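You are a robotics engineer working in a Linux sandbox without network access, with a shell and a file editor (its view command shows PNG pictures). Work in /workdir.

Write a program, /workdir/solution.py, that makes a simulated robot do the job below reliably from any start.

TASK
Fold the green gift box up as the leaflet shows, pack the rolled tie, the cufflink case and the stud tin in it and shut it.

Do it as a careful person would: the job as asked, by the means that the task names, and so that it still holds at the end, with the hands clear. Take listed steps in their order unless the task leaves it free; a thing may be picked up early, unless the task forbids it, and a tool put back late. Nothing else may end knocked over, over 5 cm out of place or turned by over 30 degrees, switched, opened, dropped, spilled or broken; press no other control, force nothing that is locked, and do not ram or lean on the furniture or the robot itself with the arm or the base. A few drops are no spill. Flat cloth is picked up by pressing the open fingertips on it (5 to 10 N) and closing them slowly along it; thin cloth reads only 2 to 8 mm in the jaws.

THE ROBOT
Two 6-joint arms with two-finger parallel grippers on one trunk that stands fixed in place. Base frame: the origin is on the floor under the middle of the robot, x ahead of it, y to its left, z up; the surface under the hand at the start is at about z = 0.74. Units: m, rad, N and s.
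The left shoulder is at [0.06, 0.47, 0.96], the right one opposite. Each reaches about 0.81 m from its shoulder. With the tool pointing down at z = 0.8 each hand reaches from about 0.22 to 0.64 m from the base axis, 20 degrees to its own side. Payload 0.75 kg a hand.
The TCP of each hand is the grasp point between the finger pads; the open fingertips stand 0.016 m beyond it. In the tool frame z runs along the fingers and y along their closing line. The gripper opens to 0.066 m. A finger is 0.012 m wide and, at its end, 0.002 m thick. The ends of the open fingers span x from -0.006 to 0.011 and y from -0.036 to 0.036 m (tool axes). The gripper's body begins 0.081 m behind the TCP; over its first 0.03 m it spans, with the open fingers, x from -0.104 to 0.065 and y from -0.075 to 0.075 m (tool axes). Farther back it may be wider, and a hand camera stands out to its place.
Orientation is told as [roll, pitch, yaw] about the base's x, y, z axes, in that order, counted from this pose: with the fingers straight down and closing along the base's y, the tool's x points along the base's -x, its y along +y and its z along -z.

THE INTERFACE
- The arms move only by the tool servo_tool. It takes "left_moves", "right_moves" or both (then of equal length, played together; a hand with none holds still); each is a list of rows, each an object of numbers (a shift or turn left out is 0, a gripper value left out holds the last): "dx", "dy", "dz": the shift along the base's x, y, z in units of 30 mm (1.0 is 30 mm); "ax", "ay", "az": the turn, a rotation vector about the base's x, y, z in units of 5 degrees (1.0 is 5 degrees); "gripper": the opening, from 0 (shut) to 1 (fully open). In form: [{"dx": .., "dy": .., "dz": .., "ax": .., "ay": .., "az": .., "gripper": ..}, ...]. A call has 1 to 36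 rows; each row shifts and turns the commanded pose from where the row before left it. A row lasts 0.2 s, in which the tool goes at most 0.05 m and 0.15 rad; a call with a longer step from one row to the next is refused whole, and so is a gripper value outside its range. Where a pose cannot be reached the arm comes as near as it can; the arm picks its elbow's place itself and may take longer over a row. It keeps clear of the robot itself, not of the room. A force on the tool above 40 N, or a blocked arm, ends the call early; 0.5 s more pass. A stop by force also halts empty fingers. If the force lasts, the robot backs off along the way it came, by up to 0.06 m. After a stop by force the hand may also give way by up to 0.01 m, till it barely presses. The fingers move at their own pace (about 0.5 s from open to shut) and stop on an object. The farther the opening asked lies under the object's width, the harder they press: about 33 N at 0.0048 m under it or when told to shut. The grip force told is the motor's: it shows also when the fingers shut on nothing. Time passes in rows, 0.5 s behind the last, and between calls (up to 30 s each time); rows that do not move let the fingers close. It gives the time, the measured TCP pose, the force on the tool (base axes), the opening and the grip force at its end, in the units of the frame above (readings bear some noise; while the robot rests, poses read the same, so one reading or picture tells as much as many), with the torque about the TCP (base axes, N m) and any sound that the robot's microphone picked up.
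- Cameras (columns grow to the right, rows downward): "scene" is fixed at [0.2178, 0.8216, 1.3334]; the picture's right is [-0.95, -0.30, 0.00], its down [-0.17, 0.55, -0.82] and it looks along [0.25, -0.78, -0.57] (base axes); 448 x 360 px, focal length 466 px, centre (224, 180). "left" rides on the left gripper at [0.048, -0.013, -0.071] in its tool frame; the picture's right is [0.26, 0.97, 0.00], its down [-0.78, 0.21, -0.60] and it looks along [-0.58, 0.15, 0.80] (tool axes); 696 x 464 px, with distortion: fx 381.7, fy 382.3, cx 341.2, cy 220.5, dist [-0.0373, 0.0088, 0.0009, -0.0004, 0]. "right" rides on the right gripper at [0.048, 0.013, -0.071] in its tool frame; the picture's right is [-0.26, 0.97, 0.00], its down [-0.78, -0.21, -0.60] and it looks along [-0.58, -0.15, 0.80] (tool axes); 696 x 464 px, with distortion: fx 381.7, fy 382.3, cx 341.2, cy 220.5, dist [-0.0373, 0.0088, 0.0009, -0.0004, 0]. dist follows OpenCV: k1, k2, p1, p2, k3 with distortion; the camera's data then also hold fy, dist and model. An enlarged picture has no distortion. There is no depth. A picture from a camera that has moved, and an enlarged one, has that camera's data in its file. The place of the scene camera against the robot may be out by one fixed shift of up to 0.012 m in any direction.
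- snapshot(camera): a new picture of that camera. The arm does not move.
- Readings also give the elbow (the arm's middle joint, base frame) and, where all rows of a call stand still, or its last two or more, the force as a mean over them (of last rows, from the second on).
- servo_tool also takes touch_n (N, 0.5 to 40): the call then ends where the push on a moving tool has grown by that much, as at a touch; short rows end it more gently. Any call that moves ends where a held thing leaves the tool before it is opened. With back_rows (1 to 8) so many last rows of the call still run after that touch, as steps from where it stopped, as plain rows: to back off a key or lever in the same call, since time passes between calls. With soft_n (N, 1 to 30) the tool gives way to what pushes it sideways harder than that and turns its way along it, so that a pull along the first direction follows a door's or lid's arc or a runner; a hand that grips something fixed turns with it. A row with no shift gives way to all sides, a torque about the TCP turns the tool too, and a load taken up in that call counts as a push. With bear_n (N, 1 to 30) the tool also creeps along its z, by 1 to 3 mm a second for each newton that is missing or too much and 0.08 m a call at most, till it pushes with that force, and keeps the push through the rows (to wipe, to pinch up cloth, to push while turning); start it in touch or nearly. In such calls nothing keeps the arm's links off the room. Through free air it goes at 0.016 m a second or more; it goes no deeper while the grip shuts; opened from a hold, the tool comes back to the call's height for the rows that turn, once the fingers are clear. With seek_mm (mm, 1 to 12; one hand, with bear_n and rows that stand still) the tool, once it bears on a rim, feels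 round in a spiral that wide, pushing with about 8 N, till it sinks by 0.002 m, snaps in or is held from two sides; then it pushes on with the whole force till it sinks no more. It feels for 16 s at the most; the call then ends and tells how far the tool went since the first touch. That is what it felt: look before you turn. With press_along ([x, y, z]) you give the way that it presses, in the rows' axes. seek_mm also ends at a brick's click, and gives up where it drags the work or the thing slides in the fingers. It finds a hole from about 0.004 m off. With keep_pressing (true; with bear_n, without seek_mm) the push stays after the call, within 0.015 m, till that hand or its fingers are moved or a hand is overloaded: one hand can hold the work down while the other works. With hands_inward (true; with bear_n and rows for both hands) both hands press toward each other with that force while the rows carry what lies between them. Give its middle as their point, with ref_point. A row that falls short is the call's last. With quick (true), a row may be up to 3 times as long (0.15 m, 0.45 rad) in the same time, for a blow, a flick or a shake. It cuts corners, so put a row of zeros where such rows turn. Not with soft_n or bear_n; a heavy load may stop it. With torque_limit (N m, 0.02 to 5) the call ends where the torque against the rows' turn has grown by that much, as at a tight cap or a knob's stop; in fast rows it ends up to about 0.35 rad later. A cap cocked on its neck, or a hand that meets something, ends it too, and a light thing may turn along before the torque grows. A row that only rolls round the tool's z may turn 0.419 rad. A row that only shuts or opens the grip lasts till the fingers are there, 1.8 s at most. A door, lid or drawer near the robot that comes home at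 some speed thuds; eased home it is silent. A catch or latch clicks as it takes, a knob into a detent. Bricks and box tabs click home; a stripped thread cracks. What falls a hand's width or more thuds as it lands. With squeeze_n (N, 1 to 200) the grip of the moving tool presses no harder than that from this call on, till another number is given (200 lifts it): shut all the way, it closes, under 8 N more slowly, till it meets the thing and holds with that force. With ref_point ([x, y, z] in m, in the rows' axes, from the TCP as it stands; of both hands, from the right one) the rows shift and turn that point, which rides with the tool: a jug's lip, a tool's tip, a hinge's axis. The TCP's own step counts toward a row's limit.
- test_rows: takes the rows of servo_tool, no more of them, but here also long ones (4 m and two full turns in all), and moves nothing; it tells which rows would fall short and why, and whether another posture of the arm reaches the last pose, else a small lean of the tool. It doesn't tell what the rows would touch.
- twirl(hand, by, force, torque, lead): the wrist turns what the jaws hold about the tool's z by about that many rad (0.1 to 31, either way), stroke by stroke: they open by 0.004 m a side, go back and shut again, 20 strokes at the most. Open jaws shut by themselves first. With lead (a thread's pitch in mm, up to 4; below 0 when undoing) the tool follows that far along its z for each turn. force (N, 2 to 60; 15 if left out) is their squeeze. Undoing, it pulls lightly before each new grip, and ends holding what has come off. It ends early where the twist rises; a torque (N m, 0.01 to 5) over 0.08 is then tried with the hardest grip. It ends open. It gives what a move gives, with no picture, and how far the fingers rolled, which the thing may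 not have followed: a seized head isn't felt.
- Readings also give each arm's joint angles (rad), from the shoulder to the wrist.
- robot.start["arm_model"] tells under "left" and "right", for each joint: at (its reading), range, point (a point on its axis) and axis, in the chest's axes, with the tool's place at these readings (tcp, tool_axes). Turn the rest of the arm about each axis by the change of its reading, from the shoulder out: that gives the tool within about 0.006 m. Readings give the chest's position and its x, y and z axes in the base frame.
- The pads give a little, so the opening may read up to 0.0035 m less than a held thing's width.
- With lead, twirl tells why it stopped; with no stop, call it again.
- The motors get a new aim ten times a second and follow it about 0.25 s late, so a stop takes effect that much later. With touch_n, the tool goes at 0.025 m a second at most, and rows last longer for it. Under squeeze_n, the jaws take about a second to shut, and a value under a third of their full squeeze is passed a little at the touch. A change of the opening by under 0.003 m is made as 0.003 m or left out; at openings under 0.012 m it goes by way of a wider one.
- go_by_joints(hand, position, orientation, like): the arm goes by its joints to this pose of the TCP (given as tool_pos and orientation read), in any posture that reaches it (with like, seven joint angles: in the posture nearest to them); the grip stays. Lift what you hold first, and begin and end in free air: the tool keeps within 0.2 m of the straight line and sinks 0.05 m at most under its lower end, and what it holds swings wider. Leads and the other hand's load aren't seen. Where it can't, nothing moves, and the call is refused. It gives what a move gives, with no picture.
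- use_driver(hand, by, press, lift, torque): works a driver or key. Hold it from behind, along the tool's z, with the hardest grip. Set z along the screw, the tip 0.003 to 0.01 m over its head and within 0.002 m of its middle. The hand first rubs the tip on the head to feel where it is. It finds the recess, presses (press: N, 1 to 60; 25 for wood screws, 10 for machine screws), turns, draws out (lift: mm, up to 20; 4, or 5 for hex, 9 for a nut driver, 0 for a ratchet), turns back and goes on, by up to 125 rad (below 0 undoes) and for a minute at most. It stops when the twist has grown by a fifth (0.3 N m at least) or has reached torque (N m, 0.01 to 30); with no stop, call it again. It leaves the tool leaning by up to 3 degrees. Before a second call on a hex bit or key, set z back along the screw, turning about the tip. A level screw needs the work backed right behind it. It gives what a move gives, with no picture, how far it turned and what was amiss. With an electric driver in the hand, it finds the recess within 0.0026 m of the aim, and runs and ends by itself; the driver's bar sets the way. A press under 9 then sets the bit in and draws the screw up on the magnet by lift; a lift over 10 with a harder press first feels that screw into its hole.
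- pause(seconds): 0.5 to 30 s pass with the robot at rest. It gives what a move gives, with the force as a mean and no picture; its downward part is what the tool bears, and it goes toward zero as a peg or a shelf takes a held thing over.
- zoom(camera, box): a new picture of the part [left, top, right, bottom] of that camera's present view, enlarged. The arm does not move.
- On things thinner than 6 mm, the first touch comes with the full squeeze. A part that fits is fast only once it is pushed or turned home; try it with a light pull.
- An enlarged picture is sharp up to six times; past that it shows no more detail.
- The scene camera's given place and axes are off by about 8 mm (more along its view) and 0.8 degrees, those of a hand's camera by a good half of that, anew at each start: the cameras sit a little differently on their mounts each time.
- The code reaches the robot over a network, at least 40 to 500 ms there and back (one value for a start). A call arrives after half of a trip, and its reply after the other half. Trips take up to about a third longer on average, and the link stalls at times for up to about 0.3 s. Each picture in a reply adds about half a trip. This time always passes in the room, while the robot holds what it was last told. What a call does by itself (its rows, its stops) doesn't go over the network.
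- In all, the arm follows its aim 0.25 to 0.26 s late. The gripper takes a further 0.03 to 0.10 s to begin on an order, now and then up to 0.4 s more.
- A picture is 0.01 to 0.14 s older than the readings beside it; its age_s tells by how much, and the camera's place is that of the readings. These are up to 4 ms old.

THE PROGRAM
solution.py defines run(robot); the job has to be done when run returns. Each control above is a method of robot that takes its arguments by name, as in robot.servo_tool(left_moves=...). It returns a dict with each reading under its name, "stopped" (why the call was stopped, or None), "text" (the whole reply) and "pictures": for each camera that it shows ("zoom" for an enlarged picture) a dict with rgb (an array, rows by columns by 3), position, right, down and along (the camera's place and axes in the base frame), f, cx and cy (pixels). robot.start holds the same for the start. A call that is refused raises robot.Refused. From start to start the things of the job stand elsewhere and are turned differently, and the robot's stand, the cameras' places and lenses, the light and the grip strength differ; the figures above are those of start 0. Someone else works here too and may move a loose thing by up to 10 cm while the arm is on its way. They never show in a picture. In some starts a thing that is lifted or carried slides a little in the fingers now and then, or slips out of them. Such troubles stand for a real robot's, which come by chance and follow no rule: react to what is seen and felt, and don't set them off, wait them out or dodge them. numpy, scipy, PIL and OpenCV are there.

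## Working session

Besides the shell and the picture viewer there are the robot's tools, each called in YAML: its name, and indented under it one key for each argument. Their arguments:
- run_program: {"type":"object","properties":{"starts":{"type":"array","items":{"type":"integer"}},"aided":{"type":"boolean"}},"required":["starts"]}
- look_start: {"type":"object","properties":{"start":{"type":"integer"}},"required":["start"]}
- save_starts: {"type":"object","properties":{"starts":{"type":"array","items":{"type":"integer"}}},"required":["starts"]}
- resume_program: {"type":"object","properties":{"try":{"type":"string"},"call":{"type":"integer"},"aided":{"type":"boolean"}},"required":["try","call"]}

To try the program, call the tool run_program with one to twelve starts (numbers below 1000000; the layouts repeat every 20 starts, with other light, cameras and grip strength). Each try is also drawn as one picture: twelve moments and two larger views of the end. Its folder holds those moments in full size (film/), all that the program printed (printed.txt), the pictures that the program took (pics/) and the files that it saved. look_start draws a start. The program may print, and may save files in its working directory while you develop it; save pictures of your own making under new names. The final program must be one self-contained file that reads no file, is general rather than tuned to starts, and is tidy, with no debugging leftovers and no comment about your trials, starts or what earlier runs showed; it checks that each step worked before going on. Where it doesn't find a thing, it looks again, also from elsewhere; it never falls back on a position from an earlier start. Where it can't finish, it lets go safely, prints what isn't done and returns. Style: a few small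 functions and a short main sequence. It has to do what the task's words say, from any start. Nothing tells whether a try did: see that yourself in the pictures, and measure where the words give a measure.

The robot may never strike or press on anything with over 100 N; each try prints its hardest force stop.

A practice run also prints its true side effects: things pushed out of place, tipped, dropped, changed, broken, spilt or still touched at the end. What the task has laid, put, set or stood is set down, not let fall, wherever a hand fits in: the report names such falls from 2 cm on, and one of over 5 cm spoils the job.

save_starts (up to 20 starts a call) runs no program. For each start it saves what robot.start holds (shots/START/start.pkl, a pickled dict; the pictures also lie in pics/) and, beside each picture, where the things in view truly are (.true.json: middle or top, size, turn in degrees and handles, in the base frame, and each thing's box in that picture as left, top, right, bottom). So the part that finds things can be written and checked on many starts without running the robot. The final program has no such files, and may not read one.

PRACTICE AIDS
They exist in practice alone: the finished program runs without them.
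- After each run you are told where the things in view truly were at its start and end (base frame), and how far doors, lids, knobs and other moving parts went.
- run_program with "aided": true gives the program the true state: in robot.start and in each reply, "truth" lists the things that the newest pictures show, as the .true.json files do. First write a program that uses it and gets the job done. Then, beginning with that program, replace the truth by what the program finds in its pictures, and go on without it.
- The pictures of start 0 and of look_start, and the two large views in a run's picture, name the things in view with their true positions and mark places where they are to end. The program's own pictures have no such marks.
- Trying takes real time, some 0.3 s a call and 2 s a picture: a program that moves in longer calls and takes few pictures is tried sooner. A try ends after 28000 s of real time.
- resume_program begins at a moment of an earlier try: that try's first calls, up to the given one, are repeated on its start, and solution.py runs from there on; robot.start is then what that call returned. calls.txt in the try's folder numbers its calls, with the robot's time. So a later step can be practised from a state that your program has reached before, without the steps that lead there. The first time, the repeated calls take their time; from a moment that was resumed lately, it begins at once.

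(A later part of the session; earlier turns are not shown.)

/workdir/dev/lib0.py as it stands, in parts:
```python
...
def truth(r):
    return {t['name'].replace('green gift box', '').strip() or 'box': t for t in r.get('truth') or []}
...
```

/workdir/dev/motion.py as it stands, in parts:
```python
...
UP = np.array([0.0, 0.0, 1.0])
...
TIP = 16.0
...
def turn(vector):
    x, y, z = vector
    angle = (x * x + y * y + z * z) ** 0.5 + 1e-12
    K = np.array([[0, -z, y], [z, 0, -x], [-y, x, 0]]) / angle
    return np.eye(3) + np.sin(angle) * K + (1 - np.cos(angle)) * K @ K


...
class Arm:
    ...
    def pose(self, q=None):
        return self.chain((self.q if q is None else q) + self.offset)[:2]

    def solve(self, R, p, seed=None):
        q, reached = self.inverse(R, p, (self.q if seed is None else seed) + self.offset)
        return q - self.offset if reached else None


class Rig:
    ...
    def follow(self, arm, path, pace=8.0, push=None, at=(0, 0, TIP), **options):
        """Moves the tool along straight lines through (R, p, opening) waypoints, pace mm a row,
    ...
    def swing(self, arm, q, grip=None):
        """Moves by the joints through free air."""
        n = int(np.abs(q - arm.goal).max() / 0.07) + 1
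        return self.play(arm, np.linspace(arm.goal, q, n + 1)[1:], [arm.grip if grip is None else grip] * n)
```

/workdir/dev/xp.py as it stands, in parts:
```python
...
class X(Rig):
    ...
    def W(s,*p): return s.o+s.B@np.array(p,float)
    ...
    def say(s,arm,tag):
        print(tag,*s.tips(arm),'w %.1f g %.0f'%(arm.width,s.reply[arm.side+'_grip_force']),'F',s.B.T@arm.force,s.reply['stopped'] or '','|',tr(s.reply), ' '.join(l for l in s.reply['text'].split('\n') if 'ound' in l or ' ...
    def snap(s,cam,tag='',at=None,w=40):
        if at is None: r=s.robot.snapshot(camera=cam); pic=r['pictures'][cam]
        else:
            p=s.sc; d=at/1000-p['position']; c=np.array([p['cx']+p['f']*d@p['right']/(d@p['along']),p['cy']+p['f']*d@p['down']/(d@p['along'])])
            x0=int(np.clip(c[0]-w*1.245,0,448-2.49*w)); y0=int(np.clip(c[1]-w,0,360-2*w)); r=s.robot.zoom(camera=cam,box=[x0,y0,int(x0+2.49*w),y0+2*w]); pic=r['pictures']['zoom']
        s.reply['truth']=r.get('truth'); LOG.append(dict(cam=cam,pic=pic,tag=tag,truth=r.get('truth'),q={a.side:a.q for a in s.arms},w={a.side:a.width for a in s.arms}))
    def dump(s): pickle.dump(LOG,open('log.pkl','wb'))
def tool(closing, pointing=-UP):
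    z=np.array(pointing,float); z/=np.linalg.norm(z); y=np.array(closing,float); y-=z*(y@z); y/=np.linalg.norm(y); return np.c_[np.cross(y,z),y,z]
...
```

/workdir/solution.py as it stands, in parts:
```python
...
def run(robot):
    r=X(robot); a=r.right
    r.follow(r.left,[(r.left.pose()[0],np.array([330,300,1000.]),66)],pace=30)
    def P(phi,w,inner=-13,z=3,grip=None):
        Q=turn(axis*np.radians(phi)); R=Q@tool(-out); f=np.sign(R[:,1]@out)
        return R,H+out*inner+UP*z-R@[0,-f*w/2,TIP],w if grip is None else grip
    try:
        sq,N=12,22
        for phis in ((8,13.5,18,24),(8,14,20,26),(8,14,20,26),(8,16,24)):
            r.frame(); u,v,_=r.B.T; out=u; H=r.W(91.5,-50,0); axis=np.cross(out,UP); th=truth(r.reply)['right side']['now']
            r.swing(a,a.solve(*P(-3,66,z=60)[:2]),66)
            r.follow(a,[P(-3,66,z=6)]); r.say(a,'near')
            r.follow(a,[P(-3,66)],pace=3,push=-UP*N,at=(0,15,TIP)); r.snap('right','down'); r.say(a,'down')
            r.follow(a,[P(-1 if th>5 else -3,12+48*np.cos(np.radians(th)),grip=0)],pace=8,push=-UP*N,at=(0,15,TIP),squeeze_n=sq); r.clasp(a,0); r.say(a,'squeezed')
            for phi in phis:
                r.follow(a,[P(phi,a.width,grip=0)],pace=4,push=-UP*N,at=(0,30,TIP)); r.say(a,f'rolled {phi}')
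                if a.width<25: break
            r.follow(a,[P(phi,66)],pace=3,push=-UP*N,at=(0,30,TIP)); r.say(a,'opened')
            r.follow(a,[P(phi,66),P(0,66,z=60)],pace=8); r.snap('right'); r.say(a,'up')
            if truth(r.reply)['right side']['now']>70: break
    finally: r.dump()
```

```bash
cd /workdir; cat dev/motion.py; cat dev/xp.py
```

```text
import numpy as np
from scipy.spatial.transform import Rotation as Rot

LIVE = [0, 1, 3, 4, 5, 6]
TRAIL = np.radians([0.2, 1.0, 0.5, 0.3, 0.28, 0.28])
STIFFNESS = np.array([158.0, 200.0, 320.0, 63.0, 110.0, 30.0])
DOWN = np.diag([-1.0, 1.0, -1.0])
UP = np.array([0.0, 0.0, 1.0])
TABLE = 740.0
OPEN = 66.0
TIP = 16.0


class Trouble(Exception):
    pass


def turn(vector):
    x, y, z = vector
    angle = (x * x + y * y + z * z) ** 0.5 + 1e-12
    K = np.array([[0, -z, y], [z, 0, -x], [-y, x, 0]]) / angle
    return np.eye(3) + np.sin(angle) * K + (1 - np.cos(angle)) * K @ K


def turn_of(R):
    return Rot.from_matrix(R).as_rotvec()


class Arm:
    def __init__(self, side, start):
        model, chest = start['arm_model'][side], np.array(start['chest position'])
        self.side = side
        self.home, self.range = np.array(model['at'])[LIVE], np.array(model['range'])[LIVE]
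        self.points = (np.array(model['point'])[LIVE] + chest) * 1000
        self.axes = np.array(model['axis'])[LIVE] / np.linalg.norm(np.array(model['axis'])[LIVE], axis=1)[:, None]
        self.tool = Rot.from_matrix(np.array(model['tool_axes']).T).as_matrix(), (np.array(model['tcp']) + chest) * 1000
        self.offset = np.zeros(6)
        self.read(start)
        self.grip = OPEN
        self.let_be()

    def let_be(self):
        self.goal, self.aim, self.sense, self.load = self.q, self.q, np.zeros(6), np.zeros(6)

    def chain(self, q):
        R, t, points, axes = np.eye(3), np.zeros(3), [], []
        for point, axis, angle in zip(self.points, self.axes, q - self.home):
            points.append(R @ point + t)
            axes.append(R @ axis)
            Q = turn(axis * angle)
            R, t = R @ Q, t + R @ (point - Q @ point)
        return R @ self.tool[0], R @ self.tool[1] + t, np.array(points), np.array(axes)

    def inverse(self, R, p, q):
        for _ in range(40):
            Rq, pq, points, axes = self.chain(q)
            miss = np.r_[(p - pq) / 200, turn_of(R @ Rq.T)]
            if np.abs(miss).max() < 1e-4:
                break
            J = np.c_[np.cross(axes, pq - points) / 200, axes].T
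            step = np.linalg.solve(J.T @ J + 1e-4 * np.eye(6), J.T @ miss)
            q = np.clip(q + step / max(1, np.abs(step).max() / 0.4), *self.range.T)
        return q, np.abs(miss).max() < 1e-3

    def read(self, reply):
        R = Rot.from_euler('xyz', reply[self.side + '_orientation']).as_matrix() @ DOWN
        self.q = self.inverse(R, 1000 * np.array(reply[self.side + '_tool_pos']), np.array(reply[self.side + '_joint angles'])[LIVE])[0]
        self.width = 1000 * reply[self.side + '_gripper_width']
        self.force = np.array(reply[self.side + '_wrist_force'])

    def pose(self, q=None):
        return self.chain((self.q if q is None else q) + self.offset)[:2]

    def solve(self, R, p, seed=None):
        q, reached = self.inverse(R, p, (self.q if seed is None else seed) + self.offset)
        return q - self.offset if reached else None


class Rig:
    def __init__(self, robot):
        self.robot = robot
        self.left, self.right = self.arms = [Arm(side, robot.start) for side in ('left', 'right')]
        self.reply = robot.start

    def play(self, arm, joints, grips, loads=None, **options):
        """Runs through joint waypoints, leading each joint by what its load and its friction take."""
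        rows, before, last = [], arm.q, arm.chain(arm.aim)[:2]
        turned = arm.goal + arm.load
        for arm.goal, arm.grip, arm.load in zip(joints, grips, np.zeros_like(joints) if loads is None else loads):
            q = arm.goal + arm.load
            moved = np.abs(q - turned) > 0.002
            arm.sense, turned = np.where(moved, np.sign(q - turned), arm.sense), np.where(moved, q, turned)
            arm.aim = q + TRAIL * arm.sense
            R, p = arm.chain(arm.aim)[:2]
            step = np.r_[(p - last[1]) / 30, np.degrees(turn_of(R @ last[0].T)) / 5]
            parts = int(max(np.linalg.norm(step[:3]) / 1.6, np.linalg.norm(step[3:]) / 1.65)) + 1
            rows += [dict(zip(('dx', 'dy', 'dz', 'ax', 'ay', 'az', 'gripper'), map(float, (*step / parts, np.clip(arm.grip / OPEN, 0, 1)))))] * parts
            last = R, p
        for i in range(0, len(rows), 36):
            self.reply = self.robot.servo_tool(**{arm.side + '_moves': rows[i:i + 36]}, **options)
            for each in self.arms:
                each.read(self.reply)
            if self.reply['stopped']:
                for each in self.arms:
                    each.let_be()
                return False
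        if not arm.load.any():
            arm.aim = np.where((arm.q - before) * arm.sense > 0.006, arm.q + TRAIL * arm.sense, arm.aim)
            arm.goal = arm.aim - TRAIL * arm.sense
        return True

    def follow(self, arm, path, pace=8.0, push=None, at=(0, 0, TIP), **options):
        """Moves the tool along straight lines through (R, p, opening) waypoints, pace mm a row,
        bearing with the force push (N) on the point at of the tool."""
        joints, grips, loads = [arm.goal], [arm.grip], [arm.load]
        for R, p, grip in path:
            (R0, p0), grip0, load0 = arm.pose(joints[-1]), grips[-1], loads[-1]
            end = arm.solve(R, p, joints[-1])
            if end is None:
                raise Trouble('a pose is out of reach')
            _, _, points, axes = arm.chain(end + arm.offset)
            load = np.zeros(6) if push is None else np.cross(axes, p + R @ at - points) @ push / 1000 / STIFFNESS
            spin = turn_of(R @ R0.T)
            n = int(max(max(np.linalg.norm(p - p0), 100 * np.linalg.norm(spin), abs(grip - grip0) / 2) / pace, np.abs(load - load0).max() / 0.01)) + 1
            for k in np.arange(1, n + 1) / n:
                joints.append(arm.inverse(turn(spin * k) @ R0, p0 + (p - p0) * k, joints[-1] + arm.offset)[0] - arm.offset)
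                grips.append(grip0 + (grip - grip0) * k)
                loads.append(load0 + (load - load0) * k)
        return self.play(arm, joints[1:], grips[1:], loads[1:], **options)

    def clasp(self, arm, grip, rows=4, **options):
        return self.play(arm, [arm.goal] * rows, [grip] * rows, [arm.load] * rows, **options)

    def swing(self, arm, q, grip=None):
        """Moves by the joints through free air."""
        n = int(np.abs(q - arm.goal).max() / 0.07) + 1
        return self.play(arm, np.linspace(arm.goal, q, n + 1)[1:], [arm.grip if grip is None else grip] * n)
"""helpers for physics experiments (aided, start 18)"""
import sys, pickle; sys.path.insert(0,'/workdir/dev')
from motion import *
from lib0 import truth, tr
np.set_printoptions(precision=1, suppress=True, linewidth=170)
LOG=[]
class X(Rig):
    def __init__(s, robot):
        robot.start.setdefault('arm_model', pickle.load(open('/workdir/shots/18/start.pkl','rb'))['arm_model'])
        super().__init__(robot)
        s.left.offset=np.radians([-0.1,-0.1,0.21,0.4,-0.26,1.21]); s.right.offset=np.radians([1.17,0.17,-0.09,-2.98,-0.3,-1.72])
        s.sc=pickle.load(open('/workdir/shots/18/start.pkl','rb'))['pictures']['scene']
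        s.frame()
    def frame(s):
        b=truth(s.reply)['box']; s.B=turn(UP*np.radians(b['yaw'])); s.o=np.array([b['centre'][0]*1000,b['centre'][1]*1000,740])
    def W(s,*p): return s.o+s.B@np.array(p,float)
    def tips(s,arm):
        R,p=arm.pose(); return [s.B.T@(p+R@[0,k*arm.width/2,TIP]-s.o) for k in (-1,1)]
    def say(s,arm,tag):
        print(tag,*s.tips(arm),'w %.1f g %.0f'%(arm.width,s.reply[arm.side+'_grip_force']),'F',s.B.T@arm.force,s.reply['stopped'] or '','|',tr(s.reply), ' '.join(l for l in s.reply['text'].split('\n') if 'ound' in l or 'click' in l))
    def snap(s,cam,tag='',at=None,w=40):
        if at is None: r=s.robot.snapshot(camera=cam); pic=r['pictures'][cam]
        else:
            p=s.sc; d=at/1000-p['position']; c=np.array([p['cx']+p['f']*d@p['right']/(d@p['along']),p['cy']+p['f']*d@p['down']/(d@p['along'])])
            x0=int(np.clip(c[0]-w*1.245,0,448-2.49*w)); y0=int(np.clip(c[1]-w,0,360-2*w)); r=s.robot.zoom(camera=cam,box=[x0,y0,int(x0+2.49*w),y0+2*w]); pic=r['pictures']['zoom']
        s.reply['truth']=r.get('truth'); LOG.append(dict(cam=cam,pic=pic,tag=tag,truth=r.get('truth'),q={a.side:a.q for a in s.arms},w={a.side:a.width for a in s.arms}))
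    def dump(s): pickle.dump(LOG,open('log.pkl','wb'))
def tool(closing, pointing=-UP):
    z=np.array(pointing,float); z/=np.linalg.norm(z); y=np.array(closing,float); y-=z*(y@z); y/=np.linalg.norm(y); return np.c_[np.cross(y,z),y,z]
def zoom(s,cam,box,tag=''):
    r=s.robot.zoom(camera=cam,box=box); s.reply['truth']=r.get('truth'); LOG.append(dict(cam=cam,pic=r['pictures']['zoom'],tag=tag))
X.zoom=zoom
import builtins
OUT=open('out.txt','w')
def print(*a): builtins.print(*a,file=OUT,flush=True)
```

```bash
cd /workdir; cat dev/card.py; cat dev/lib0.py | head -80; cat dev/mont.py
```

```text
import cv2
import numpy as np
from scipy.spatial.transform import Rotation as Rot

THICK = 3.0


def mirrored(half):
    return half + [(-u, v) for u, v in half[::-1]]


def blank_panels():
    """name: (parent, a point of the crease, the way from the crease to the free edge, convex outline)"""
    panels = {
        'floor': (None, (0, 0), (0, 1), mirrored([(91.5, -81.5), (91.5, 81.5)])),
        'front': ('floor', (0, -81.5), (0, -1), mirrored([(91.5, -129.7), (91.5, -81.5)])),
        'top': ('front', (0, -129.7), (0, -1), mirrored([(88.5, -136.5), (88.5, -129.7)])),
        'inner': ('top', (0, -136.5), (0, -1), mirrored([(85.6, -183.2), (88.5, -136.5)])),
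        'back': ('floor', (0, 81.5), (0, 1), mirrored([(91.5, 81.5), (91.5, 129.5)])),
        'lid': ('back', (0, 129.5), (0, 1), mirrored([(87.5, 129.5), (87.5, 282.8)])),
        'flap': ('lid', (0, 282.8), (0, 1), mirrored([(82, 282.8), (70.3, 322.2)]))}
    for s, n in ((-1, '-'), (1, '+')):
        for name, parent, point, way, outline in (
                ('side', 'floor', (91.5, 0), (1, 0), [(91.5, -80), (139.5, -80), (139.5, 78.3), (91.5, 78.3)]),
                ('fear', 'side' + n, (0, -78.3), (0, -1), [(94.7, -78.3), (94.7, -138.8), (127.4, -138.8), (137.5, -119), (137.5, -78.3)]),
                ('bear', 'side' + n, (0, 78.3), (0, 1), [(94.7, 78.3), (94.7, 133), (127.5, 133), (137.5, 113), (137.5, 78.3)]),
                ('wing', 'lid', (86.9, 0), (1, 0), [(86.9, 135), (98.6, 139.1), (110, 150), (119.3, 164.4), (126.8, 179.5), (126.8, 260.6), (86.9, 276)]),
                ('tab', 'inner', (0, -183.2), (0, -1), [(32, -183.2), (34, -186.1), (65, -186.1), (67, -183.2)])):
            panels[name + n] = (parent, (s * point[0], point[1]), (s * way[0], way[1]), [(s * u, v) for u, v in outline])
    return panels


PANELS = blank_panels()
NAMES = list(PANELS)


def turn(vector):
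    return Rot.from_rotvec(vector).as_matrix()


def panel_frames(angles):
    """Where each panel is in the box frame (mm), as (R, t) applied to its flat place."""
    frames = {None: (np.eye(3), np.zeros(3))}
    for (name, (parent, point, way, _)), angle in zip(PANELS.items(), angles):
        R = turn(np.cross([*way, 0], [0, 0, 1]) * np.radians(angle))
        hinge = np.array([*point, THICK / 2])
        Rp, tp = frames[parent]
        frames[name] = (Rp @ R, Rp @ (hinge - R @ hinge) + tp)
    return frames


def slab(outline):
    pts = np.array(outline, float)
    n = (np.roll(pts, -1, 0) - pts) @ np.array([[0, -1], [1, 0]])
    n *= (np.sign(((pts - pts.mean(0)) * n).sum(1)) / np.linalg.norm(n, axis=1))[:, None]
    return np.vstack([np.c_[n, 0 * n[:, 0]], [0, 0, 1], [0, 0, -1]]), np.r_[(n * pts).sum(1), THICK, 0]


SLABS = [slab(p[3]) for p in PANELS.values()]


def cast(frames, origin, rays):
    """Depth along each ray to the card, the panel and the face that it meets there."""
    depth, which, face = np.full(len(rays), np.inf), np.full(len(rays), -1), np.zeros(len(rays), int)
    for i, (normals, offsets) in enumerate(SLABS):
        R, t = frames[NAMES[i]]
        rate = rays @ R @ normals.T + 1e-12
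        at = (offsets + 0.15 - normals @ (R.T @ (origin - t))) / rate
        entering = np.where(rate < 0, at, -np.inf)
        near, far = entering.max(1), np.where(rate > 0, at, np.inf).min(1)
        hit = (near < far) & (near > 0) & (near < depth)
        depth[hit], which[hit], face[hit] = near[hit], i, (entering.argmax(1) - len(offsets))[hit]
    return depth, which, face


def rim_samples(spacing=4.0):
    out = []
    for i, (_, _, _, outline) in enumerate(PANELS.values()):
        pts = np.array(outline, float)
        for a, b in zip(pts, np.roll(pts, -1, 0)):
            length = np.linalg.norm(b - a)
            n = int(length / spacing)
            out += [[i, *(a + (b - a) * (k + 0.5) / n), z, *(b - a) / length, 0] for k in range(n) for z in (0, THICK)]
    out = np.array(out)
    return out[:, 0].astype(int), out[:, 1:4], out[:, 4:]


RIM_PANEL, RIM_POINT, RIM_ALONG = rim_samples()


def placed(frames, panel, points):
    R, t = (np.array([frames[n][k] for n in NAMES]) for k in (0, 1))
    return np.einsum('nij,nj->ni', R[panel], points) + t[panel]


class Photo:
    """An undistorted, white-balanced picture."""

    def __init__(self, pic):
        self.K = np.array([[pic['f'], 0, pic['cx'] - OFF], [0, pic.get('fy', pic['f']), pic['cy'] - OFF], [0, 0, 1]])
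        rgb = np.asarray(pic['rgb'])
        if 'dist' in pic:
            rgb = cv2.undistort(rgb, self.K, np.array(pic['dist'], float))
        self.raw = rgb
        rgb = cv2.GaussianBlur(rgb.astype(np.float32), (0, 0), 0.8)
        low = rgb.min(2)
        pale = (low > 0.75 * np.percentile(low, 98)) & (low > 0.7 * rgb.max(2))
        white = np.median(rgb[pale], 0) if pale.sum() > 500 else np.full(3, 200.0)
        self.rgb = rgb / white.astype(np.float32)
        r, g, b = np.moveaxis(self.rgb, 2, 0)
        self.green = (g - r) / (g + r + 0.1)
        axes = np.array([pic['right'], pic['down'], pic['along']]).T
        self.given = (Rot.from_matrix(axes).as_matrix(), 1000 * np.array(pic['position']))

    def pixels(self, camera, points):
        c = (points - camera[1]) @ camera[0]
        return (c / np.maximum(c[:, 2:], 1.0) @ self.K.T)[:, :2]

    def rays(self, camera, pixels):
        return np.c_[pixels, np.ones(len(pixels))] @ np.linalg.inv(self.K).T @ camera[0].T

    def sample(self, image, px):
        return cv2.remap(image, px[..., 0].astype(np.float32), px[..., 1].astype(np.float32), cv2.INTER_LINEAR)


OFF = 0.5


def match_outline(photo, camera, frames, reach):
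    """Rim samples on the model's outline, each with the picture's edge next to it and that edge's normal."""
    points = placed(frames, RIM_PANEL, RIM_POINT)
    px = photo.pixels(camera, points)
    depth = (points - camera[1]) @ camera[0][:, 2]
    size = np.array(photo.green.shape[::-1])
    ids = np.flatnonzero((depth > 30) & (px > 4).all(1) & (px < size - 5).all(1))
    px = px[ids]
    along = photo.pixels(camera, placed(frames, RIM_PANEL[ids], RIM_POINT[ids] + RIM_ALONG[ids])) - px
    normal = along[:, ::-1] * [1, -1] / (np.linalg.norm(along, axis=1)[:, None] + 1e-9)
    scale = photo.K[0, 0] / depth[ids]
    on = {d: cast(frames, camera[1], photo.rays(camera, px + normal * d * scale[:, None]))[1] >= 0 for d in (-4, -0.35, 0.35, 4)}
    outward = (on[-0.35] & ~on[0.35] & ~on[4]).astype(int) - (on[0.35] & ~on[-0.35] & ~on[-4])
    keep = outward != 0
    ids, px, normal, scale = ids[keep], px[keep], (normal * outward[:, None])[keep], scale[keep]
    if not len(ids):
        return ids, px, normal, 0
    steps = np.arange(-reach - 20, reach + 6, dtype=float)
    line = px[:, None] + normal[:, None] * steps[:, None]
    red, green = np.log(photo.sample(photo.rgb[..., 0], line) + 0.1), photo.sample(photo.green, line)
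    k = np.arange(20, 20 + 2 * reach + 1)
    slope = red[:, 2:] - red[:, :-2]
    peak = (slope[:, k - 1] >= slope[:, k - 2]) & (slope[:, k - 1] > slope[:, k])
    behind = k[None] - np.clip(THICK * scale + 3, 3, 20).astype(int)[:, None]
    card = np.maximum(np.take_along_axis(green, behind, 1), green[:, k - 3]) > 0.1
    good = peak & card & (green[:, k + 3] < 0.06) & (red[:, k + 2] - red[:, k - 2] > 0.25) & (red[:, k + 3] > np.log(0.5))
    best = k[np.where(good, np.abs(steps[k]), np.inf).argmin(1)]
    a, b, c = (slope[np.arange(len(ids)), best + d] for d in (-2, -1, 0))
    shift = steps[best] + np.clip(0.5 * (a - c) / (a - 2 * b + c - 1e-9), -0.5, 0.5)
    found = good.any(1)
    return ids[found], (px + normal * shift[:, None])[found], normal[found], len(ids)
import numpy as np, pickle, cv2
from scipy.spatial.transform import Rotation as Rot
R0 = np.diag([-1.0, 1.0, -1.0])
def rpy(o): return Rot.from_euler('xyz', o).as_matrix() @ R0
def deg(r, p, y): return rpy(np.radians([r, p, y]))
LOG = []; OUT = []; QUIET = True
class Arms:
    def __init__(s, robot):
        s.robot = robot; s.r = robot.start
        s.cmd = {h: s.pose(h) for h in ('left', 'right')}
    def pose(s, h): return np.array(s.r[h + '_tool_pos']), rpy(s.r[h + '_orientation'])
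    def rows(s, h, p, R, n, grip=None):
        p0, Ra = s.cmd[h]
        d = (np.asarray(p) - p0) / n / 0.03; w = np.degrees(Rot.from_matrix(R @ Ra.T).as_rotvec()) / n / 5
        row = dict(dx=d[0], dy=d[1], dz=d[2], ax=w[0], ay=w[1], az=w[2])
        if grip is not None: row['gripper'] = grip
        s.cmd[h] = (np.array(p, float), R)
        return [{k: float(v) for k, v in row.items()}] * n
    def go(s, h, p, R=None, grip=None, step=0.03, tag='', **kw):
        R = s.cmd[h][1] if R is None else R
        n = int(max(1, np.ceil(np.linalg.norm(np.asarray(p) - s.cmd[h][0]) / step), np.ceil(Rot.from_matrix(R @ s.cmd[h][1].T).magnitude() / 0.12)))
        s.r = s.robot.servo_tool(**{h + '_moves': s.rows(h, p, R, n, grip)}, **kw)
        s.show(h, tag)
    def show(s, h, tag=''):
        p, R = s.pose(h)
        (OUT.append if QUIET else print)(' '.join(map(str, (tag, h, 't', s.r['time'], 'cmd', np.round(s.cmd[h][0], 4), 'err mm', np.round((p - s.cmd[h][0]) * 1000, 1), 'deg', np.round(np.degrees(Rot.from_matrix(R @ s.cmd[h][1].T).as_rotvec()), 1), 'F', s.r[h + '_wrist_force'], 'w', s.r[h+'_gripper_width'], s.r['stopped'] or ''))))
    def snap(s, cam, box=None):
        r = s.robot.snapshot(camera=cam) if box is None else s.robot.zoom(camera=cam, box=box)
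        pic = r['pictures'][cam if box is None else 'zoom']
        LOG.append(dict(cam=cam, pic=pic, cmd=dict(s.cmd), r={k: v for k, v in s.r.items() if k != 'pictures'}, truth=r.get('truth')))
        return r
def dump(): pickle.dump(LOG, open('log.pkl', 'wb')); open('out.txt', 'w').write('\n'.join(OUT))
def truth(r):
    return {t['name'].replace('green gift box', '').strip() or 'box': t for t in r.get('truth') or []}
SHORT = {'left side':'LS','right side':'RS','left front ear':'LFe','right front ear':'RFe','left back ear':'LBe','right back ear':'RBe','front wall':'FW','wall top':'WT','inner wall':'IW','back wall':'BW','lid':'Lid','left lid wing':'LW','right lid wing':'RW','lid flap':'Fl'}
def tr(r):
    T = truth(r); s = ''
    if 'box' in T: s = f"box {T['box']['centre']} {T['box']['yaw']} tilt {T['box']['tilt']} "
    return s + ' '.join(f"{v}={T[k]['now']}" for k, v in SHORT.items() if k in T and abs(T[k]['now']) > 0.5)
def frame(r):
    b = truth(r)['box']; a = np.radians(b['yaw'])
    return np.array([b['centre'][0], b['centre'][1], 0.74]), Rot.from_euler('z', a).as_matrix()
def proj(pic, X):
    d = np.asarray(X) - pic['position']
    return np.array([pic['cx'] + pic['f'] * d @ pic['right'] / (d @ pic['along']), pic['cy'] + pic['f'] * d @ pic['down'] / (d @ pic['along'])])
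def look(A, X, w=45):
    c = proj(A.robot.start['pictures']['scene'] if not hasattr(A, 'sc') else A.sc, X)
    x0 = int(np.clip(c[0] - w * 1.245, 0, 448 - 2.49 * w)); y0 = int(np.clip(c[1] - w, 0, 360 - 2 * w))
    return A.snap('scene', [x0, y0, int(x0 + 2.49 * w), y0 + 2 * w])
import sys, pickle, numpy as np
from PIL import Image, ImageDraw
def montage(ims, cols, out, scale=1.0, labels=None):
    ims=[Image.fromarray(np.ascontiguousarray(i)) if isinstance(i,np.ndarray) else i for i in ims]
    ims=[i.resize((int(i.width*scale),int(i.height*scale)),Image.LANCZOS) for i in ims] if scale!=1 else ims
    w=max(i.width for i in ims); h=max(i.height for i in ims)
    W=Image.new('RGB',(w*cols,h*((len(ims)+cols-1)//cols)))
    for k,i in enumerate(ims):
        W.paste(i,((k%cols)*w,(k//cols)*h))
        ImageDraw.Draw(W).text(((k%cols)*w+3,(k//cols)*h+3),str(labels[k] if labels else k),fill=(255,255,0),stroke_width=1,stroke_fill=(0,0,0))
    W.save(out)
if __name__=='__main__':
    L=pickle.load(open(sys.argv[1]+'/log.pkl','rb'))
    cols=int(sys.argv[2]); sc=float(sys.argv[3])
    idx=[int(a) for a in sys.argv[4:]] or list(range(len(L)))
    montage([L[i]['pic']['rgb'] for i in idx],cols,'/tmp/a.png',sc,[f"{i} {L[i].get('tag','')}" for i in idx])
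```

```bash
cd /workdir; sed -i "s/th=truth(r.reply)\['right side'\]\['now'\]/th=r.ang('right side')/; s/if truth(r.reply)\['right side'\]\['now'\]>70/if r.ang('right side')>70/" solution.py
cat >> dev/xp.py <<'EOF'
KNOWN={}
def ang(s,name):
    KNOWN.update({k:t['now'] for k,t in truth(s.reply).items() if 'now' in t}); return KNOWN.get(name,0.)
X.ang=ang
EOF
ls pics shots/18 shots/18/pics 2>/dev/null | head -40
```

```text
pics:

shots/18:
pics
start.pkl

shots/18/pics:
000_left.json
000_left.png
000_left.true.json
000_right.json
000_right.png
000_right.true.json
000_scene.json
000_scene.png
000_scene.true.json
```

run_program:
  starts: [18]
  aided: true

```text
start 18: the program ran to its end; ended at 160 s after 52 calls; force stops 0; side effects: none; picture: runs/022_start18/film.png
truly, at the start (base frame, m): green gift box middle [0.387, 0.006, 0.741], turned -13.0 degrees; rolled tie middle [0.572, -0.323, 0.757], turned 171.0 degrees; green gift box inside top [0.387, 0.007, 0.743], turned -13.0 degrees; cufflink case middle [0.317, -0.36, 0.753], turned 135.0 degrees; stud tin middle [0.565, -0.128, 0.751], turned -126.0 degrees; green gift box left side middle [0.274, 0.033, 0.741], turned to 0.0 degrees (shut 90.0, open 0.0); green gift box left front ear middle [0.25, -0.072, 0.741], turned to -0.0 degrees (shut 90.0, open 0.0); green gift box left back ear middle [0.299, 0.135, 0.741], turned to 0.0 degrees (shut 90.0, open 0.0); green gift box inner wall middle [0.35, -0.15, 0.741], turned to 0.0 degrees (shut 90.0, open 0.0); green gift box front wall middle [0.362, -0.097, 0.741], turned to -0.0 degrees (shut 90.0, open 0.0); green gift box back wall middle [0.411, 0.109, 0.741], turned to -0.0 degrees (shut 90.0, open 0.0); green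 gift box wall top middle [0.356, -0.124, 0.741], turned to -0.0 degrees (shut 90.0, open 0.0); green gift box right side middle [0.499, -0.021, 0.741], turned to 0.0 degrees (shut 90.0, open 0.0); green gift box left lid wing middle [0.333, 0.234, 0.741], turned to 0.0 degrees (shut 90.0, open 0.0); green gift box right front ear middle [0.474, -0.125, 0.741], turned to -0.0 degrees (shut 90.0, open 0.0); green gift box lid middle [0.434, 0.207, 0.741], turned to 0.0 degrees (shut 90.0, open 0.0)
truly, at the end (base frame, m): green gift box middle [0.364, 0.018, 0.742], turned -16.0 degrees; rolled tie middle [0.572, -0.323, 0.757], turned 171.0 degrees; green gift box inside top [0.364, 0.019, 0.743], turned -16.0 degrees; cufflink case middle [0.317, -0.36, 0.753], turned 135.0 degrees; stud tin middle [0.565, -0.128, 0.751], turned -126.0 degrees; green gift box right side middle [0.474, -0.015, 0.749], turned to 17.8 degrees (shut 90.0, open 0.0); green gift box right front ear middle [0.444, -0.118, 0.749], turned to -0.1 degrees (shut 90.0, open 0.0); green gift box front wall middle [0.334, -0.084, 0.742], turned to 0.3 degrees (shut 90.0, open 0.0); green gift box wall top middle [0.327, -0.11, 0.742], turned to 0.1 degrees (shut 90.0, open 0.0); green gift box right back ear middle [0.503, 0.086, 0.749], turned to -0.0 degrees (shut 90.0, open 0.0); green gift box inner wall middle [0.319, -0.136, 0.742], turned to 0.1 degrees (shut 90.0, open 0.0); green gift box back wall middle [0.394, 0.119, 0.741], turned to -0.0 degrees (shut 90.0, open 0.0); green gift box left side middle [0.253, 0.05, 0.742], turned to 0.1 degrees (shut 90.0, open 0.0); green gift box right lid wing middle [0.524, 0.189, 0.742], turned to 0.1 degrees (shut 90.0, open 0.0); green gift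 box left lid wing middle [0.321, 0.248, 0.742], turned to 0.0 degrees (shut 90.0, open 0.0); green gift box left back ear middle [0.283, 0.151, 0.742], turned to 0.0 degrees (shut 90.0, open 0.0)
truly, parts that move: green gift box left side turns from 90 (shut) to 0 (open) degrees: 0 at the start, 0 to 0.1 on the way, 0.1 at the end; green gift box left front ear turns from 90 (shut) to 0 (open) degrees: -0 at the start, -0 to 0.1 on the way, 0.1 at the end; green gift box left back ear turns from 90 (shut) to 0 (open) degrees: 0 at the start, 0 to 0 on the way, 0 at the end; green gift box inner wall turns from 90 (shut) to 0 (open) degrees: 0 at the start, 0 to 0.1 on the way, 0.1 at the end; green gift box front wall turns from 90 (shut) to 0 (open) degrees: -0 at the start, -0 to 0.4 on the way, 0.3 at the end; green gift box back wall turns from 90 (shut) to 0 (open) degrees: -0 at the start, -0 to -0 on the way, -0 at the end; green gift box wall top turns from 90 (shut) to 0 (open) degrees: -0 at the start, -0 to 0.1 on the way, 0.1 at the end; green gift box right side turns from 90 (shut) to 0 (open) degrees: 0 at the start, 0 to 40.3 on the way, 17.8 at the end
```

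```bash
cd /workdir; cat runs/022_start18/out.txt; python3 dev/mont.py runs/022_start18 3 0.6
```

```text
near [145.  -51.    0.1] [ 79.1 -51.5   3.2] w 66.0 g 0 F [-5.9 -8.   4.8]  | box [0.387, 0.006, 0.741] -13.0 tilt 0  
down [145.4 -51.3   0. ] [ 80.1 -51.4   2.8] w 65.4 g 0 F [10.8 12.  30.1]  | box [0.387, 0.006, 0.741] -13.0 tilt 0  
squeezed [140.2 -51.9  -0.1] [ 81.6 -51.7   2.8] w 58.7 g 10 F [ 7.6  8.9 18.5]  | box [0.388, 0.005, 0.741] -13.0 tilt 0  
rolled 8 [138.8 -51.7  11.6] [ 81.4 -51.6   3.2] w 58.0 g 11 F [ 9.9 13.7 17.8]  | box [0.388, 0.005, 0.741] -13.0 tilt 0 RS=13.8 
rolled 13.5 [137.4 -52.2  17.1] [ 81.8 -52.    3.2] w 57.4 g 11 F [ 5.8  7.4 16.8]  | box [0.388, 0.005, 0.741] -13.0 tilt 0 RS=20.7 
rolled 18 [135.9 -52.1  21. ] [ 81.6 -51.9   3.4] w 57.1 g 10 F [ 8.5 12.9 16.6]  | box [0.388, 0.005, 0.741] -13.0 tilt 0 RS=25.7 
rolled 24 [102.6 -53.1   8.8] [ 90.6 -53.3   3.7] w 13.0 g 0 F [-0.   3.7 11.8]  | box [0.389, 0.004, 0.742] -13.0 tilt 0 RS=8.8 
opened [146.2 -55.9  29.4] [ 89.6 -55.9   3.5] w 62.2 g 0 F [ 5.  -0.8 25.8]  | box [0.388, 0.003, 0.742] -13.0 tilt 0 RS=8.8 
up [146.2 -48.5  61.2] [ 80.2 -48.   61. ] w 66.0 g 0 F [-13.4 -18.6  -0.2]  | box [0.386, 0.004, 0.742] -13.0 tilt 0 RS=8.8 
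near [142.9 -52.5   0.2] [ 77.  -52.5   4.2] w 66.0 g 0 F [-2.  -2.5  5.3]  | box [0.386, 0.004, 0.742] -13.0 tilt 0 RS=8.8 
down [143.4 -52.5  -0.1] [ 78.9 -52.4   2.8] w 64.6 g 0 F [ 9.8 14.7 32.9]  | box [0.386, 0.004, 0.741] -13.0 tilt 0 RS=8.8 
squeezed [139.4 -52.3   2.1] [ 80.  -52.4   2.9] w 59.5 g 11 F [ 9.1  9.2 19.2]  | box [0.387, 0.004, 0.741] -13.0 tilt 0 RS=11.3 
rolled 8 [138.  -52.2  11.4] [ 79.9 -52.4   3.1] w 58.7 g 12 F [ 8.6 10.2 19.1]  | box [0.387, 0.004, 0.741] -13.0 tilt 0 RS=22.9 
rolled 14 [136.  -52.1  17.5] [ 80.  -52.4   3.2] w 57.8 g 11 F [ 6.9 10.3 18.7]  | box [0.387, 0.004, 0.741] -13.0 tilt 0 RS=30.8 
rolled 20 [132.1 -52.8  21.3] [ 83.4 -53.    3.5] w 51.9 g 6 F [ 7.9 11.3 16.9]  | box [0.384, 0.005, 0.741] -14.0 tilt 0 RS=32.7 
rolled 26 [127.2 -53.4  23.8] [ 87.2 -53.8   3.9] w 44.7 g 10 F [10.7 13.6 14.1]  | box [0.381, 0.006, 0.742] -15.0 tilt 0 RS=31.9 
opened [142.2 -54.7  30.9] [ 85.9 -55.1   3.1] w 62.8 g 0 F [ 0.7 -3.4 22.1]  | box [0.38, 0.006, 0.742] -15.0 tilt 0 RS=8.9 
up [146.2 -47.6  61.2] [ 80.2 -47.5  60.8] w 66.0 g 0 F [-13.1 -17.2  -0.7]  | box [0.375, 0.013, 0.742] -14.0 tilt 0 RS=10.5 
near [140.9 -50.9   1.9] [ 75.  -51.3   5.7] w 66.0 g 0 F [2.3 2.7 3.9]  | box [0.375, 0.013, 0.742] -14.0 tilt 0 RS=10.5 
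down [141.3 -51.2  -0.3] [ 77.2 -51.2   2.7] w 64.2 g 0 F [ 3.2  9.1 34.3]  | box [0.375, 0.013, 0.741] -13.0 tilt 0 RS=10.5 
squeezed [140.3 -51.2   2.3] [ 78.2 -51.2   3. ] w 62.1 g 11 F [ 9.7 13.6 18.5]  | box [0.376, 0.013, 0.741] -13.0 tilt 0 RS=13.1 
rolled 8 [138.7 -51.4  11.4] [ 78.2 -51.4   3. ] w 61.1 g 10 F [ 6.2 12.5 18.9]  | box [0.376, 0.013, 0.741] -13.0 tilt 0 RS=24.9 
rolled 14 [132.1 -53.   15.3] [ 86.7 -53.5   3.5] w 46.9 g 6 F [ 0.8 -1.3 14.7]  | box [0.37, 0.015, 0.742] -15.0 tilt 0 RS=22.4 
rolled 20 [128.5 -54.7  19.5] [ 87.  -54.9   3.9] w 44.4 g 11 F [10.1 12.4 17. ]  | box [0.369, 0.015, 0.742] -15.0 tilt 0 RS=27.9 
rolled 26 [126.3 -54.6  24. ] [ 86.6 -54.8   4.1] w 44.4 g 10 F [ 9.4 13.3 16.6]  | box [0.369, 0.015, 0.742] -15.0 tilt 0 RS=34.0 
opened [141.7 -54.2  31.5] [ 85.2 -54.8   3.6] w 63.1 g 0 F [ -4.3 -11.6  25.8]  | box [0.369, 0.015, 0.742] -15.0 tilt 0 RS=14.8 
up [147.2 -49.6  60. ] [ 81.2 -49.7  59.7] w 66.0 g 0 F [-12.6 -18.5  -0.5]  | box [0.369, 0.015, 0.742] -15.0 tilt 0 RS=14.8 
near [143.7 -51.6   1.9] [ 77.8 -51.6   5.6] w 66.0 g 0 F [0.2 0.6 4. ]  | box [0.369, 0.015, 0.742] -15.0 tilt 0 RS=14.8 
down [144.1 -52.1  -0.1] [ 79.7 -52.1   2.9] w 64.5 g 0 F [ 6.1 12.5 34.9]  | box [0.369, 0.015, 0.741] -15.0 tilt 0 RS=14.8 
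squeezed [137.6 -52.1   2.1] [ 81.1 -52.3   2.9] w 56.5 g 12 F [ 5.5  6.  18.8]  | box [0.37, 0.015, 0.741] -15.0 tilt 0 RS=17.2 
rolled 8 [135.9 -52.2  11.1] [ 81.  -52.4   3.2] w 55.4 g 12 F [ 7.2 12.2 18. ]  | box [0.37, 0.015, 0.741] -15.0 tilt 0 RS=28.8 
rolled 16 [129.6 -53.2  16.2] [ 87.3 -53.5   3.5] w 44.2 g 11 F [ 3.7  2.3 15. ]  | box [0.365, 0.017, 0.742] -16.0 tilt 0 RS=32.4 
rolled 24 [127.3 -53.3  22.1] [ 87.2 -53.7   3.7] w 44.1 g 11 F [10.6 12.1 16.9]  | box [0.365, 0.017, 0.742] -16.0 tilt 0 RS=40.3 
opened [143.9 -53.3  29.4] [ 86.7 -53.9   3.4] w 62.8 g 0 F [-0.  -4.1 26.1]  | box [0.364, 0.017, 0.742] -16.0 tilt 0 RS=17.8 
up [146.3 -48.3  60.1] [ 80.3 -48.5  59.9] w 66.0 g 0 F [-11.4 -16.7   0.8]  | box [0.364, 0.018, 0.742] -16.0 tilt 0 RS=17.8 
```

View /tmp/a.png

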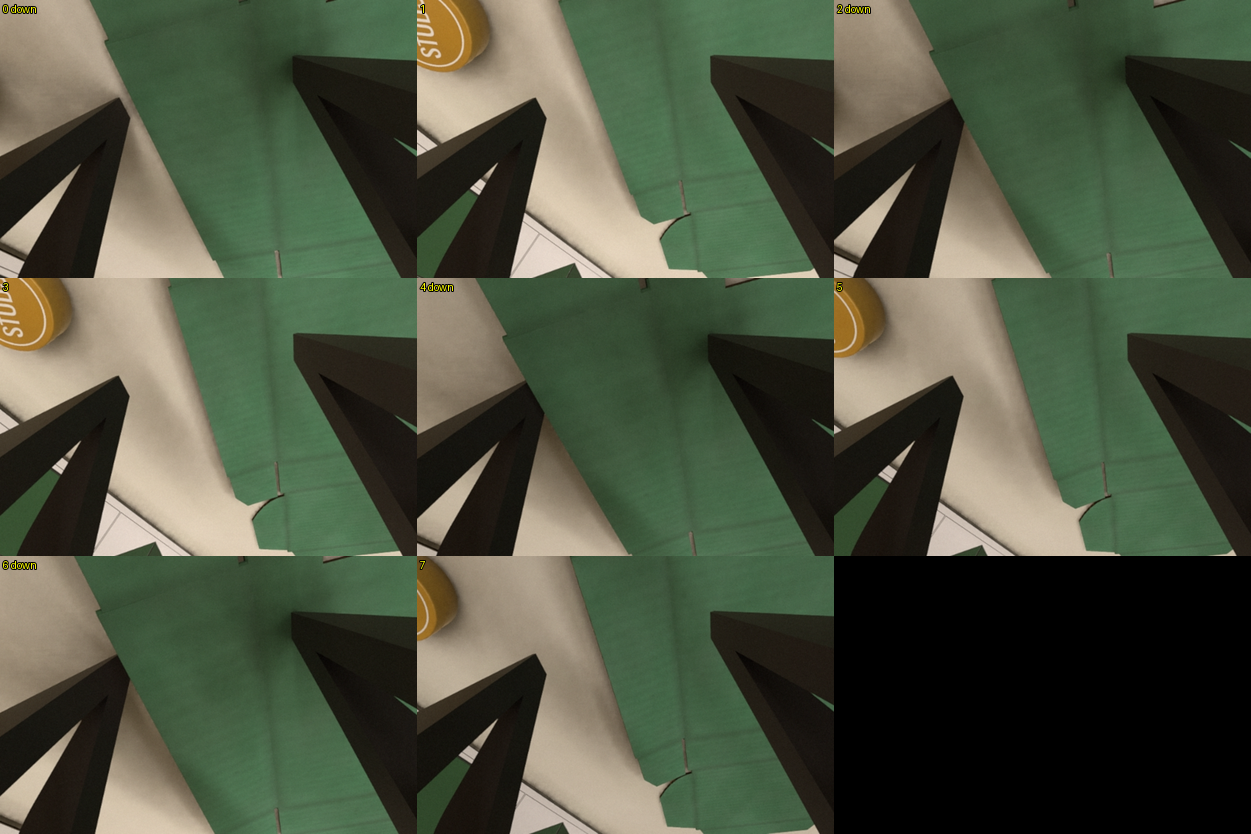

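```bash
cd /workdir
cat > solution.py <<'EOF'
import sys; sys.path.insert(0,'/workdir/dev')
from xp import *
def run(robot):
    r=X(robot); a,h=r.right,r.left
    u,v,_=r.B.T
    try:
        # holder
        lean=np.radians(30); Rh=tool(u,-UP*np.cos(lean)-v*np.sin(lean))
        def HP(z): return Rh,r.W(-10,45,z)-Rh@[0,0,TIP],66
        r.follow(a,[(a.pose()[0],np.array([380,-250,1000.]),66)],pace=30)
        r.swing(h,h.solve(*HP(60)[:2]),66)
        r.follow(h,[HP(8)]); r.follow(h,[HP(4)],pace=3,push=-UP*22); r.say(h,'hold')
        out=u; H=r.W(91.5,-35,0); axis=np.cross(out,UP)
        R=turn(axis*np.radians(-3))@tool(out); f=np.sign(R[:,1]@out)
        def P(a_,z): return R,H+out*a_+UP*z-R@[0,f*33,TIP],66
        r.swing(a,a.solve(*P(53,60)[:2]),66)
        r.follow(a,[P(53,3)]); r.follow(a,[P(53,0)],pace=2,push=-UP*3,at=(0,33*f,TIP)); r.say(a,'near'); r.snap('right'); r.snap('scene',at=H)
        S=12
        r.follow(a,[P(48,0)],pace=2,push=-UP*2-out*S,at=(0,33*f,TIP)); r.say(a,'pushing')
        for th in (8,16,25,35,50,70,90,105,118):
            t=np.radians(th); rad=48 if th<30 else 44 if th<60 else 40
            tang=-out*np.sin(t)+UP*np.cos(t)
            push=-out*S+UP*2 if th<40 else tang*6
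            A=48*np.cos(t)+1.5*np.sin(t) if th<=90 else rad*np.cos(t)+1.5
            r.follow(a,[P(A,rad*np.sin(t))],pace=3,push=push,at=(0,33*f,TIP)); r.say(a,f'arc {th}')
            if th in (25,70,118): r.snap('scene',at=H)
        r.snap('right')
        r.follow(a,[P(25,40)],pace=5); r.say(a,'back'); r.snap('scene',at=H)
        r.follow(a,[P(25,90)],pace=8); r.say(a,'up'); r.snap('scene',at=H)
        robot.pause(seconds=20); r.snap('scene',at=H); r.say(a,'later')
    finally: r.dump()
EOF
```

```text
(no output)
```

run_program:
  starts: [18]
  aided: true

```text
start 18: the program crashed; ended at 15 s after 5 calls; force stops 0; side effects: gift box is still touched; picture: runs/023_start18/film.png
truly, at the start (base frame, m): green gift box middle [0.387, 0.006, 0.741], turned -13.0 degrees; rolled tie middle [0.572, -0.323, 0.757], turned 171.0 degrees; green gift box inside top [0.387, 0.007, 0.743], turned -13.0 degrees; cufflink case middle [0.317, -0.36, 0.753], turned 135.0 degrees; stud tin middle [0.565, -0.128, 0.751], turned -126.0 degrees; green gift box left side middle [0.274, 0.033, 0.741], turned to 0.0 degrees (shut 90.0, open 0.0); green gift box left front ear middle [0.25, -0.072, 0.741], turned to -0.0 degrees (shut 90.0, open 0.0); green gift box left back ear middle [0.299, 0.135, 0.741], turned to 0.0 degrees (shut 90.0, open 0.0); green gift box inner wall middle [0.35, -0.15, 0.741], turned to 0.0 degrees (shut 90.0, open 0.0); green gift box front wall middle [0.362, -0.097, 0.741], turned to -0.0 degrees (shut 90.0, open 0.0); green gift box back wall middle [0.411, 0.109, 0.741], turned to -0.0 degrees (shut 90.0, open 0.0); green gift box wall top middle [0.356, -0.124, 0.741], turned to -0.0 degrees (shut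 90.0, open 0.0); green gift box right side middle [0.499, -0.021, 0.741], turned to 0.0 degrees (shut 90.0, open 0.0); green gift box left lid wing middle [0.333, 0.234, 0.741], turned to 0.0 degrees (shut 90.0, open 0.0); green gift box right front ear middle [0.474, -0.125, 0.741], turned to -0.0 degrees (shut 90.0, open 0.0); green gift box lid middle [0.434, 0.207, 0.741], turned to 0.0 degrees (shut 90.0, open 0.0)
truly, at the end (base frame, m): green gift box middle [0.387, 0.006, 0.741], turned -13.0 degrees; rolled tie middle [0.572, -0.323, 0.757], turned 171.0 degrees; green gift box inside top [0.387, 0.007, 0.743], turned -13.0 degrees; cufflink case middle [0.317, -0.36, 0.753], turned 135.0 degrees; stud tin middle [0.565, -0.128, 0.751], turned -126.0 degrees; green gift box back wall middle [0.411, 0.109, 0.741], turned to 0.0 degrees (shut 90.0, open 0.0); green gift box left back ear middle [0.299, 0.135, 0.741], turned to 0.0 degrees (shut 90.0, open 0.0); green gift box left side middle [0.274, 0.033, 0.741], turned to 0.0 degrees (shut 90.0, open 0.0); green gift box right back ear middle [0.523, 0.081, 0.741], turned to 0.0 degrees (shut 90.0, open 0.0); green gift box right side middle [0.499, -0.021, 0.741], turned to 0.0 degrees (shut 90.0, open 0.0); green gift box lid middle [0.434, 0.207, 0.742], turned to -0.0 degrees (shut 90.0, open 0.0); green gift box front wall middle [0.362, -0.097, 0.742], turned to -0.0 degrees (shut 90.0, open 0.0); green gift box left lid wing middle [0.333, 0.234, 0.742], turned to 0.0 degrees (shut 90.0, open 0.0); green gift box wall top middle [0.356, -0.124, 0.742], turned to -0.0 degrees (shut 90.0, open 0.0); green gift box left front ear middle [0.25, -0.072, 0.742], turned to -0.0 degrees (shut 90.0, open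 0.0); green gift box right lid wing middle [0.538, 0.185, 0.742], turned to 0.0 degrees (shut 90.0, open 0.0)
truly, parts that move: green gift box left side turns from 90 (shut) to 0 (open) degrees: 0 at the start, 0 to 0 on the way, 0 at the end; green gift box left front ear turns from 90 (shut) to 0 (open) degrees: -0 at the start, -0 to -0 on the way, -0 at the end; green gift box left back ear turns from 90 (shut) to 0 (open) degrees: 0 at the start, 0 to 0 on the way, 0 at the end; green gift box inner wall turns from 90 (shut) to 0 (open) degrees: 0 at the start, 0 to 0 on the way, 0 at the end; green gift box front wall turns from 90 (shut) to 0 (open) degrees: -0 at the start, -0 to -0 on the way, -0 at the end; green gift box back wall turns from 90 (shut) to 0 (open) degrees: -0 at the start, -0 to -0 on the way, 0 at the end; green gift box wall top turns from 90 (shut) to 0 (open) degrees: -0 at the start, -0 to -0 on the way, -0 at the end; green gift box right side turns from 90 (shut) to 0 (open) degrees: 0 at the start, 0 to 0 on the way, 0 at the end
Traceback (most recent call last):
  File "solution.py", line 16, in run
    r.swing(a,a.solve(*P(53,60)[:2]),66)
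    ~~~~~~~^^^^^^^^^^^^^^^^^^^^^^^^^^^^^
  File "/workdir/dev/motion.py", line 136, in swing
    n = int(np.abs(q - arm.goal).max() / 0.07) + 1
                   ~~^~~~~~~~~~
TypeError: unsupported operand type(s) for -: 'NoneType' and 'float'
```

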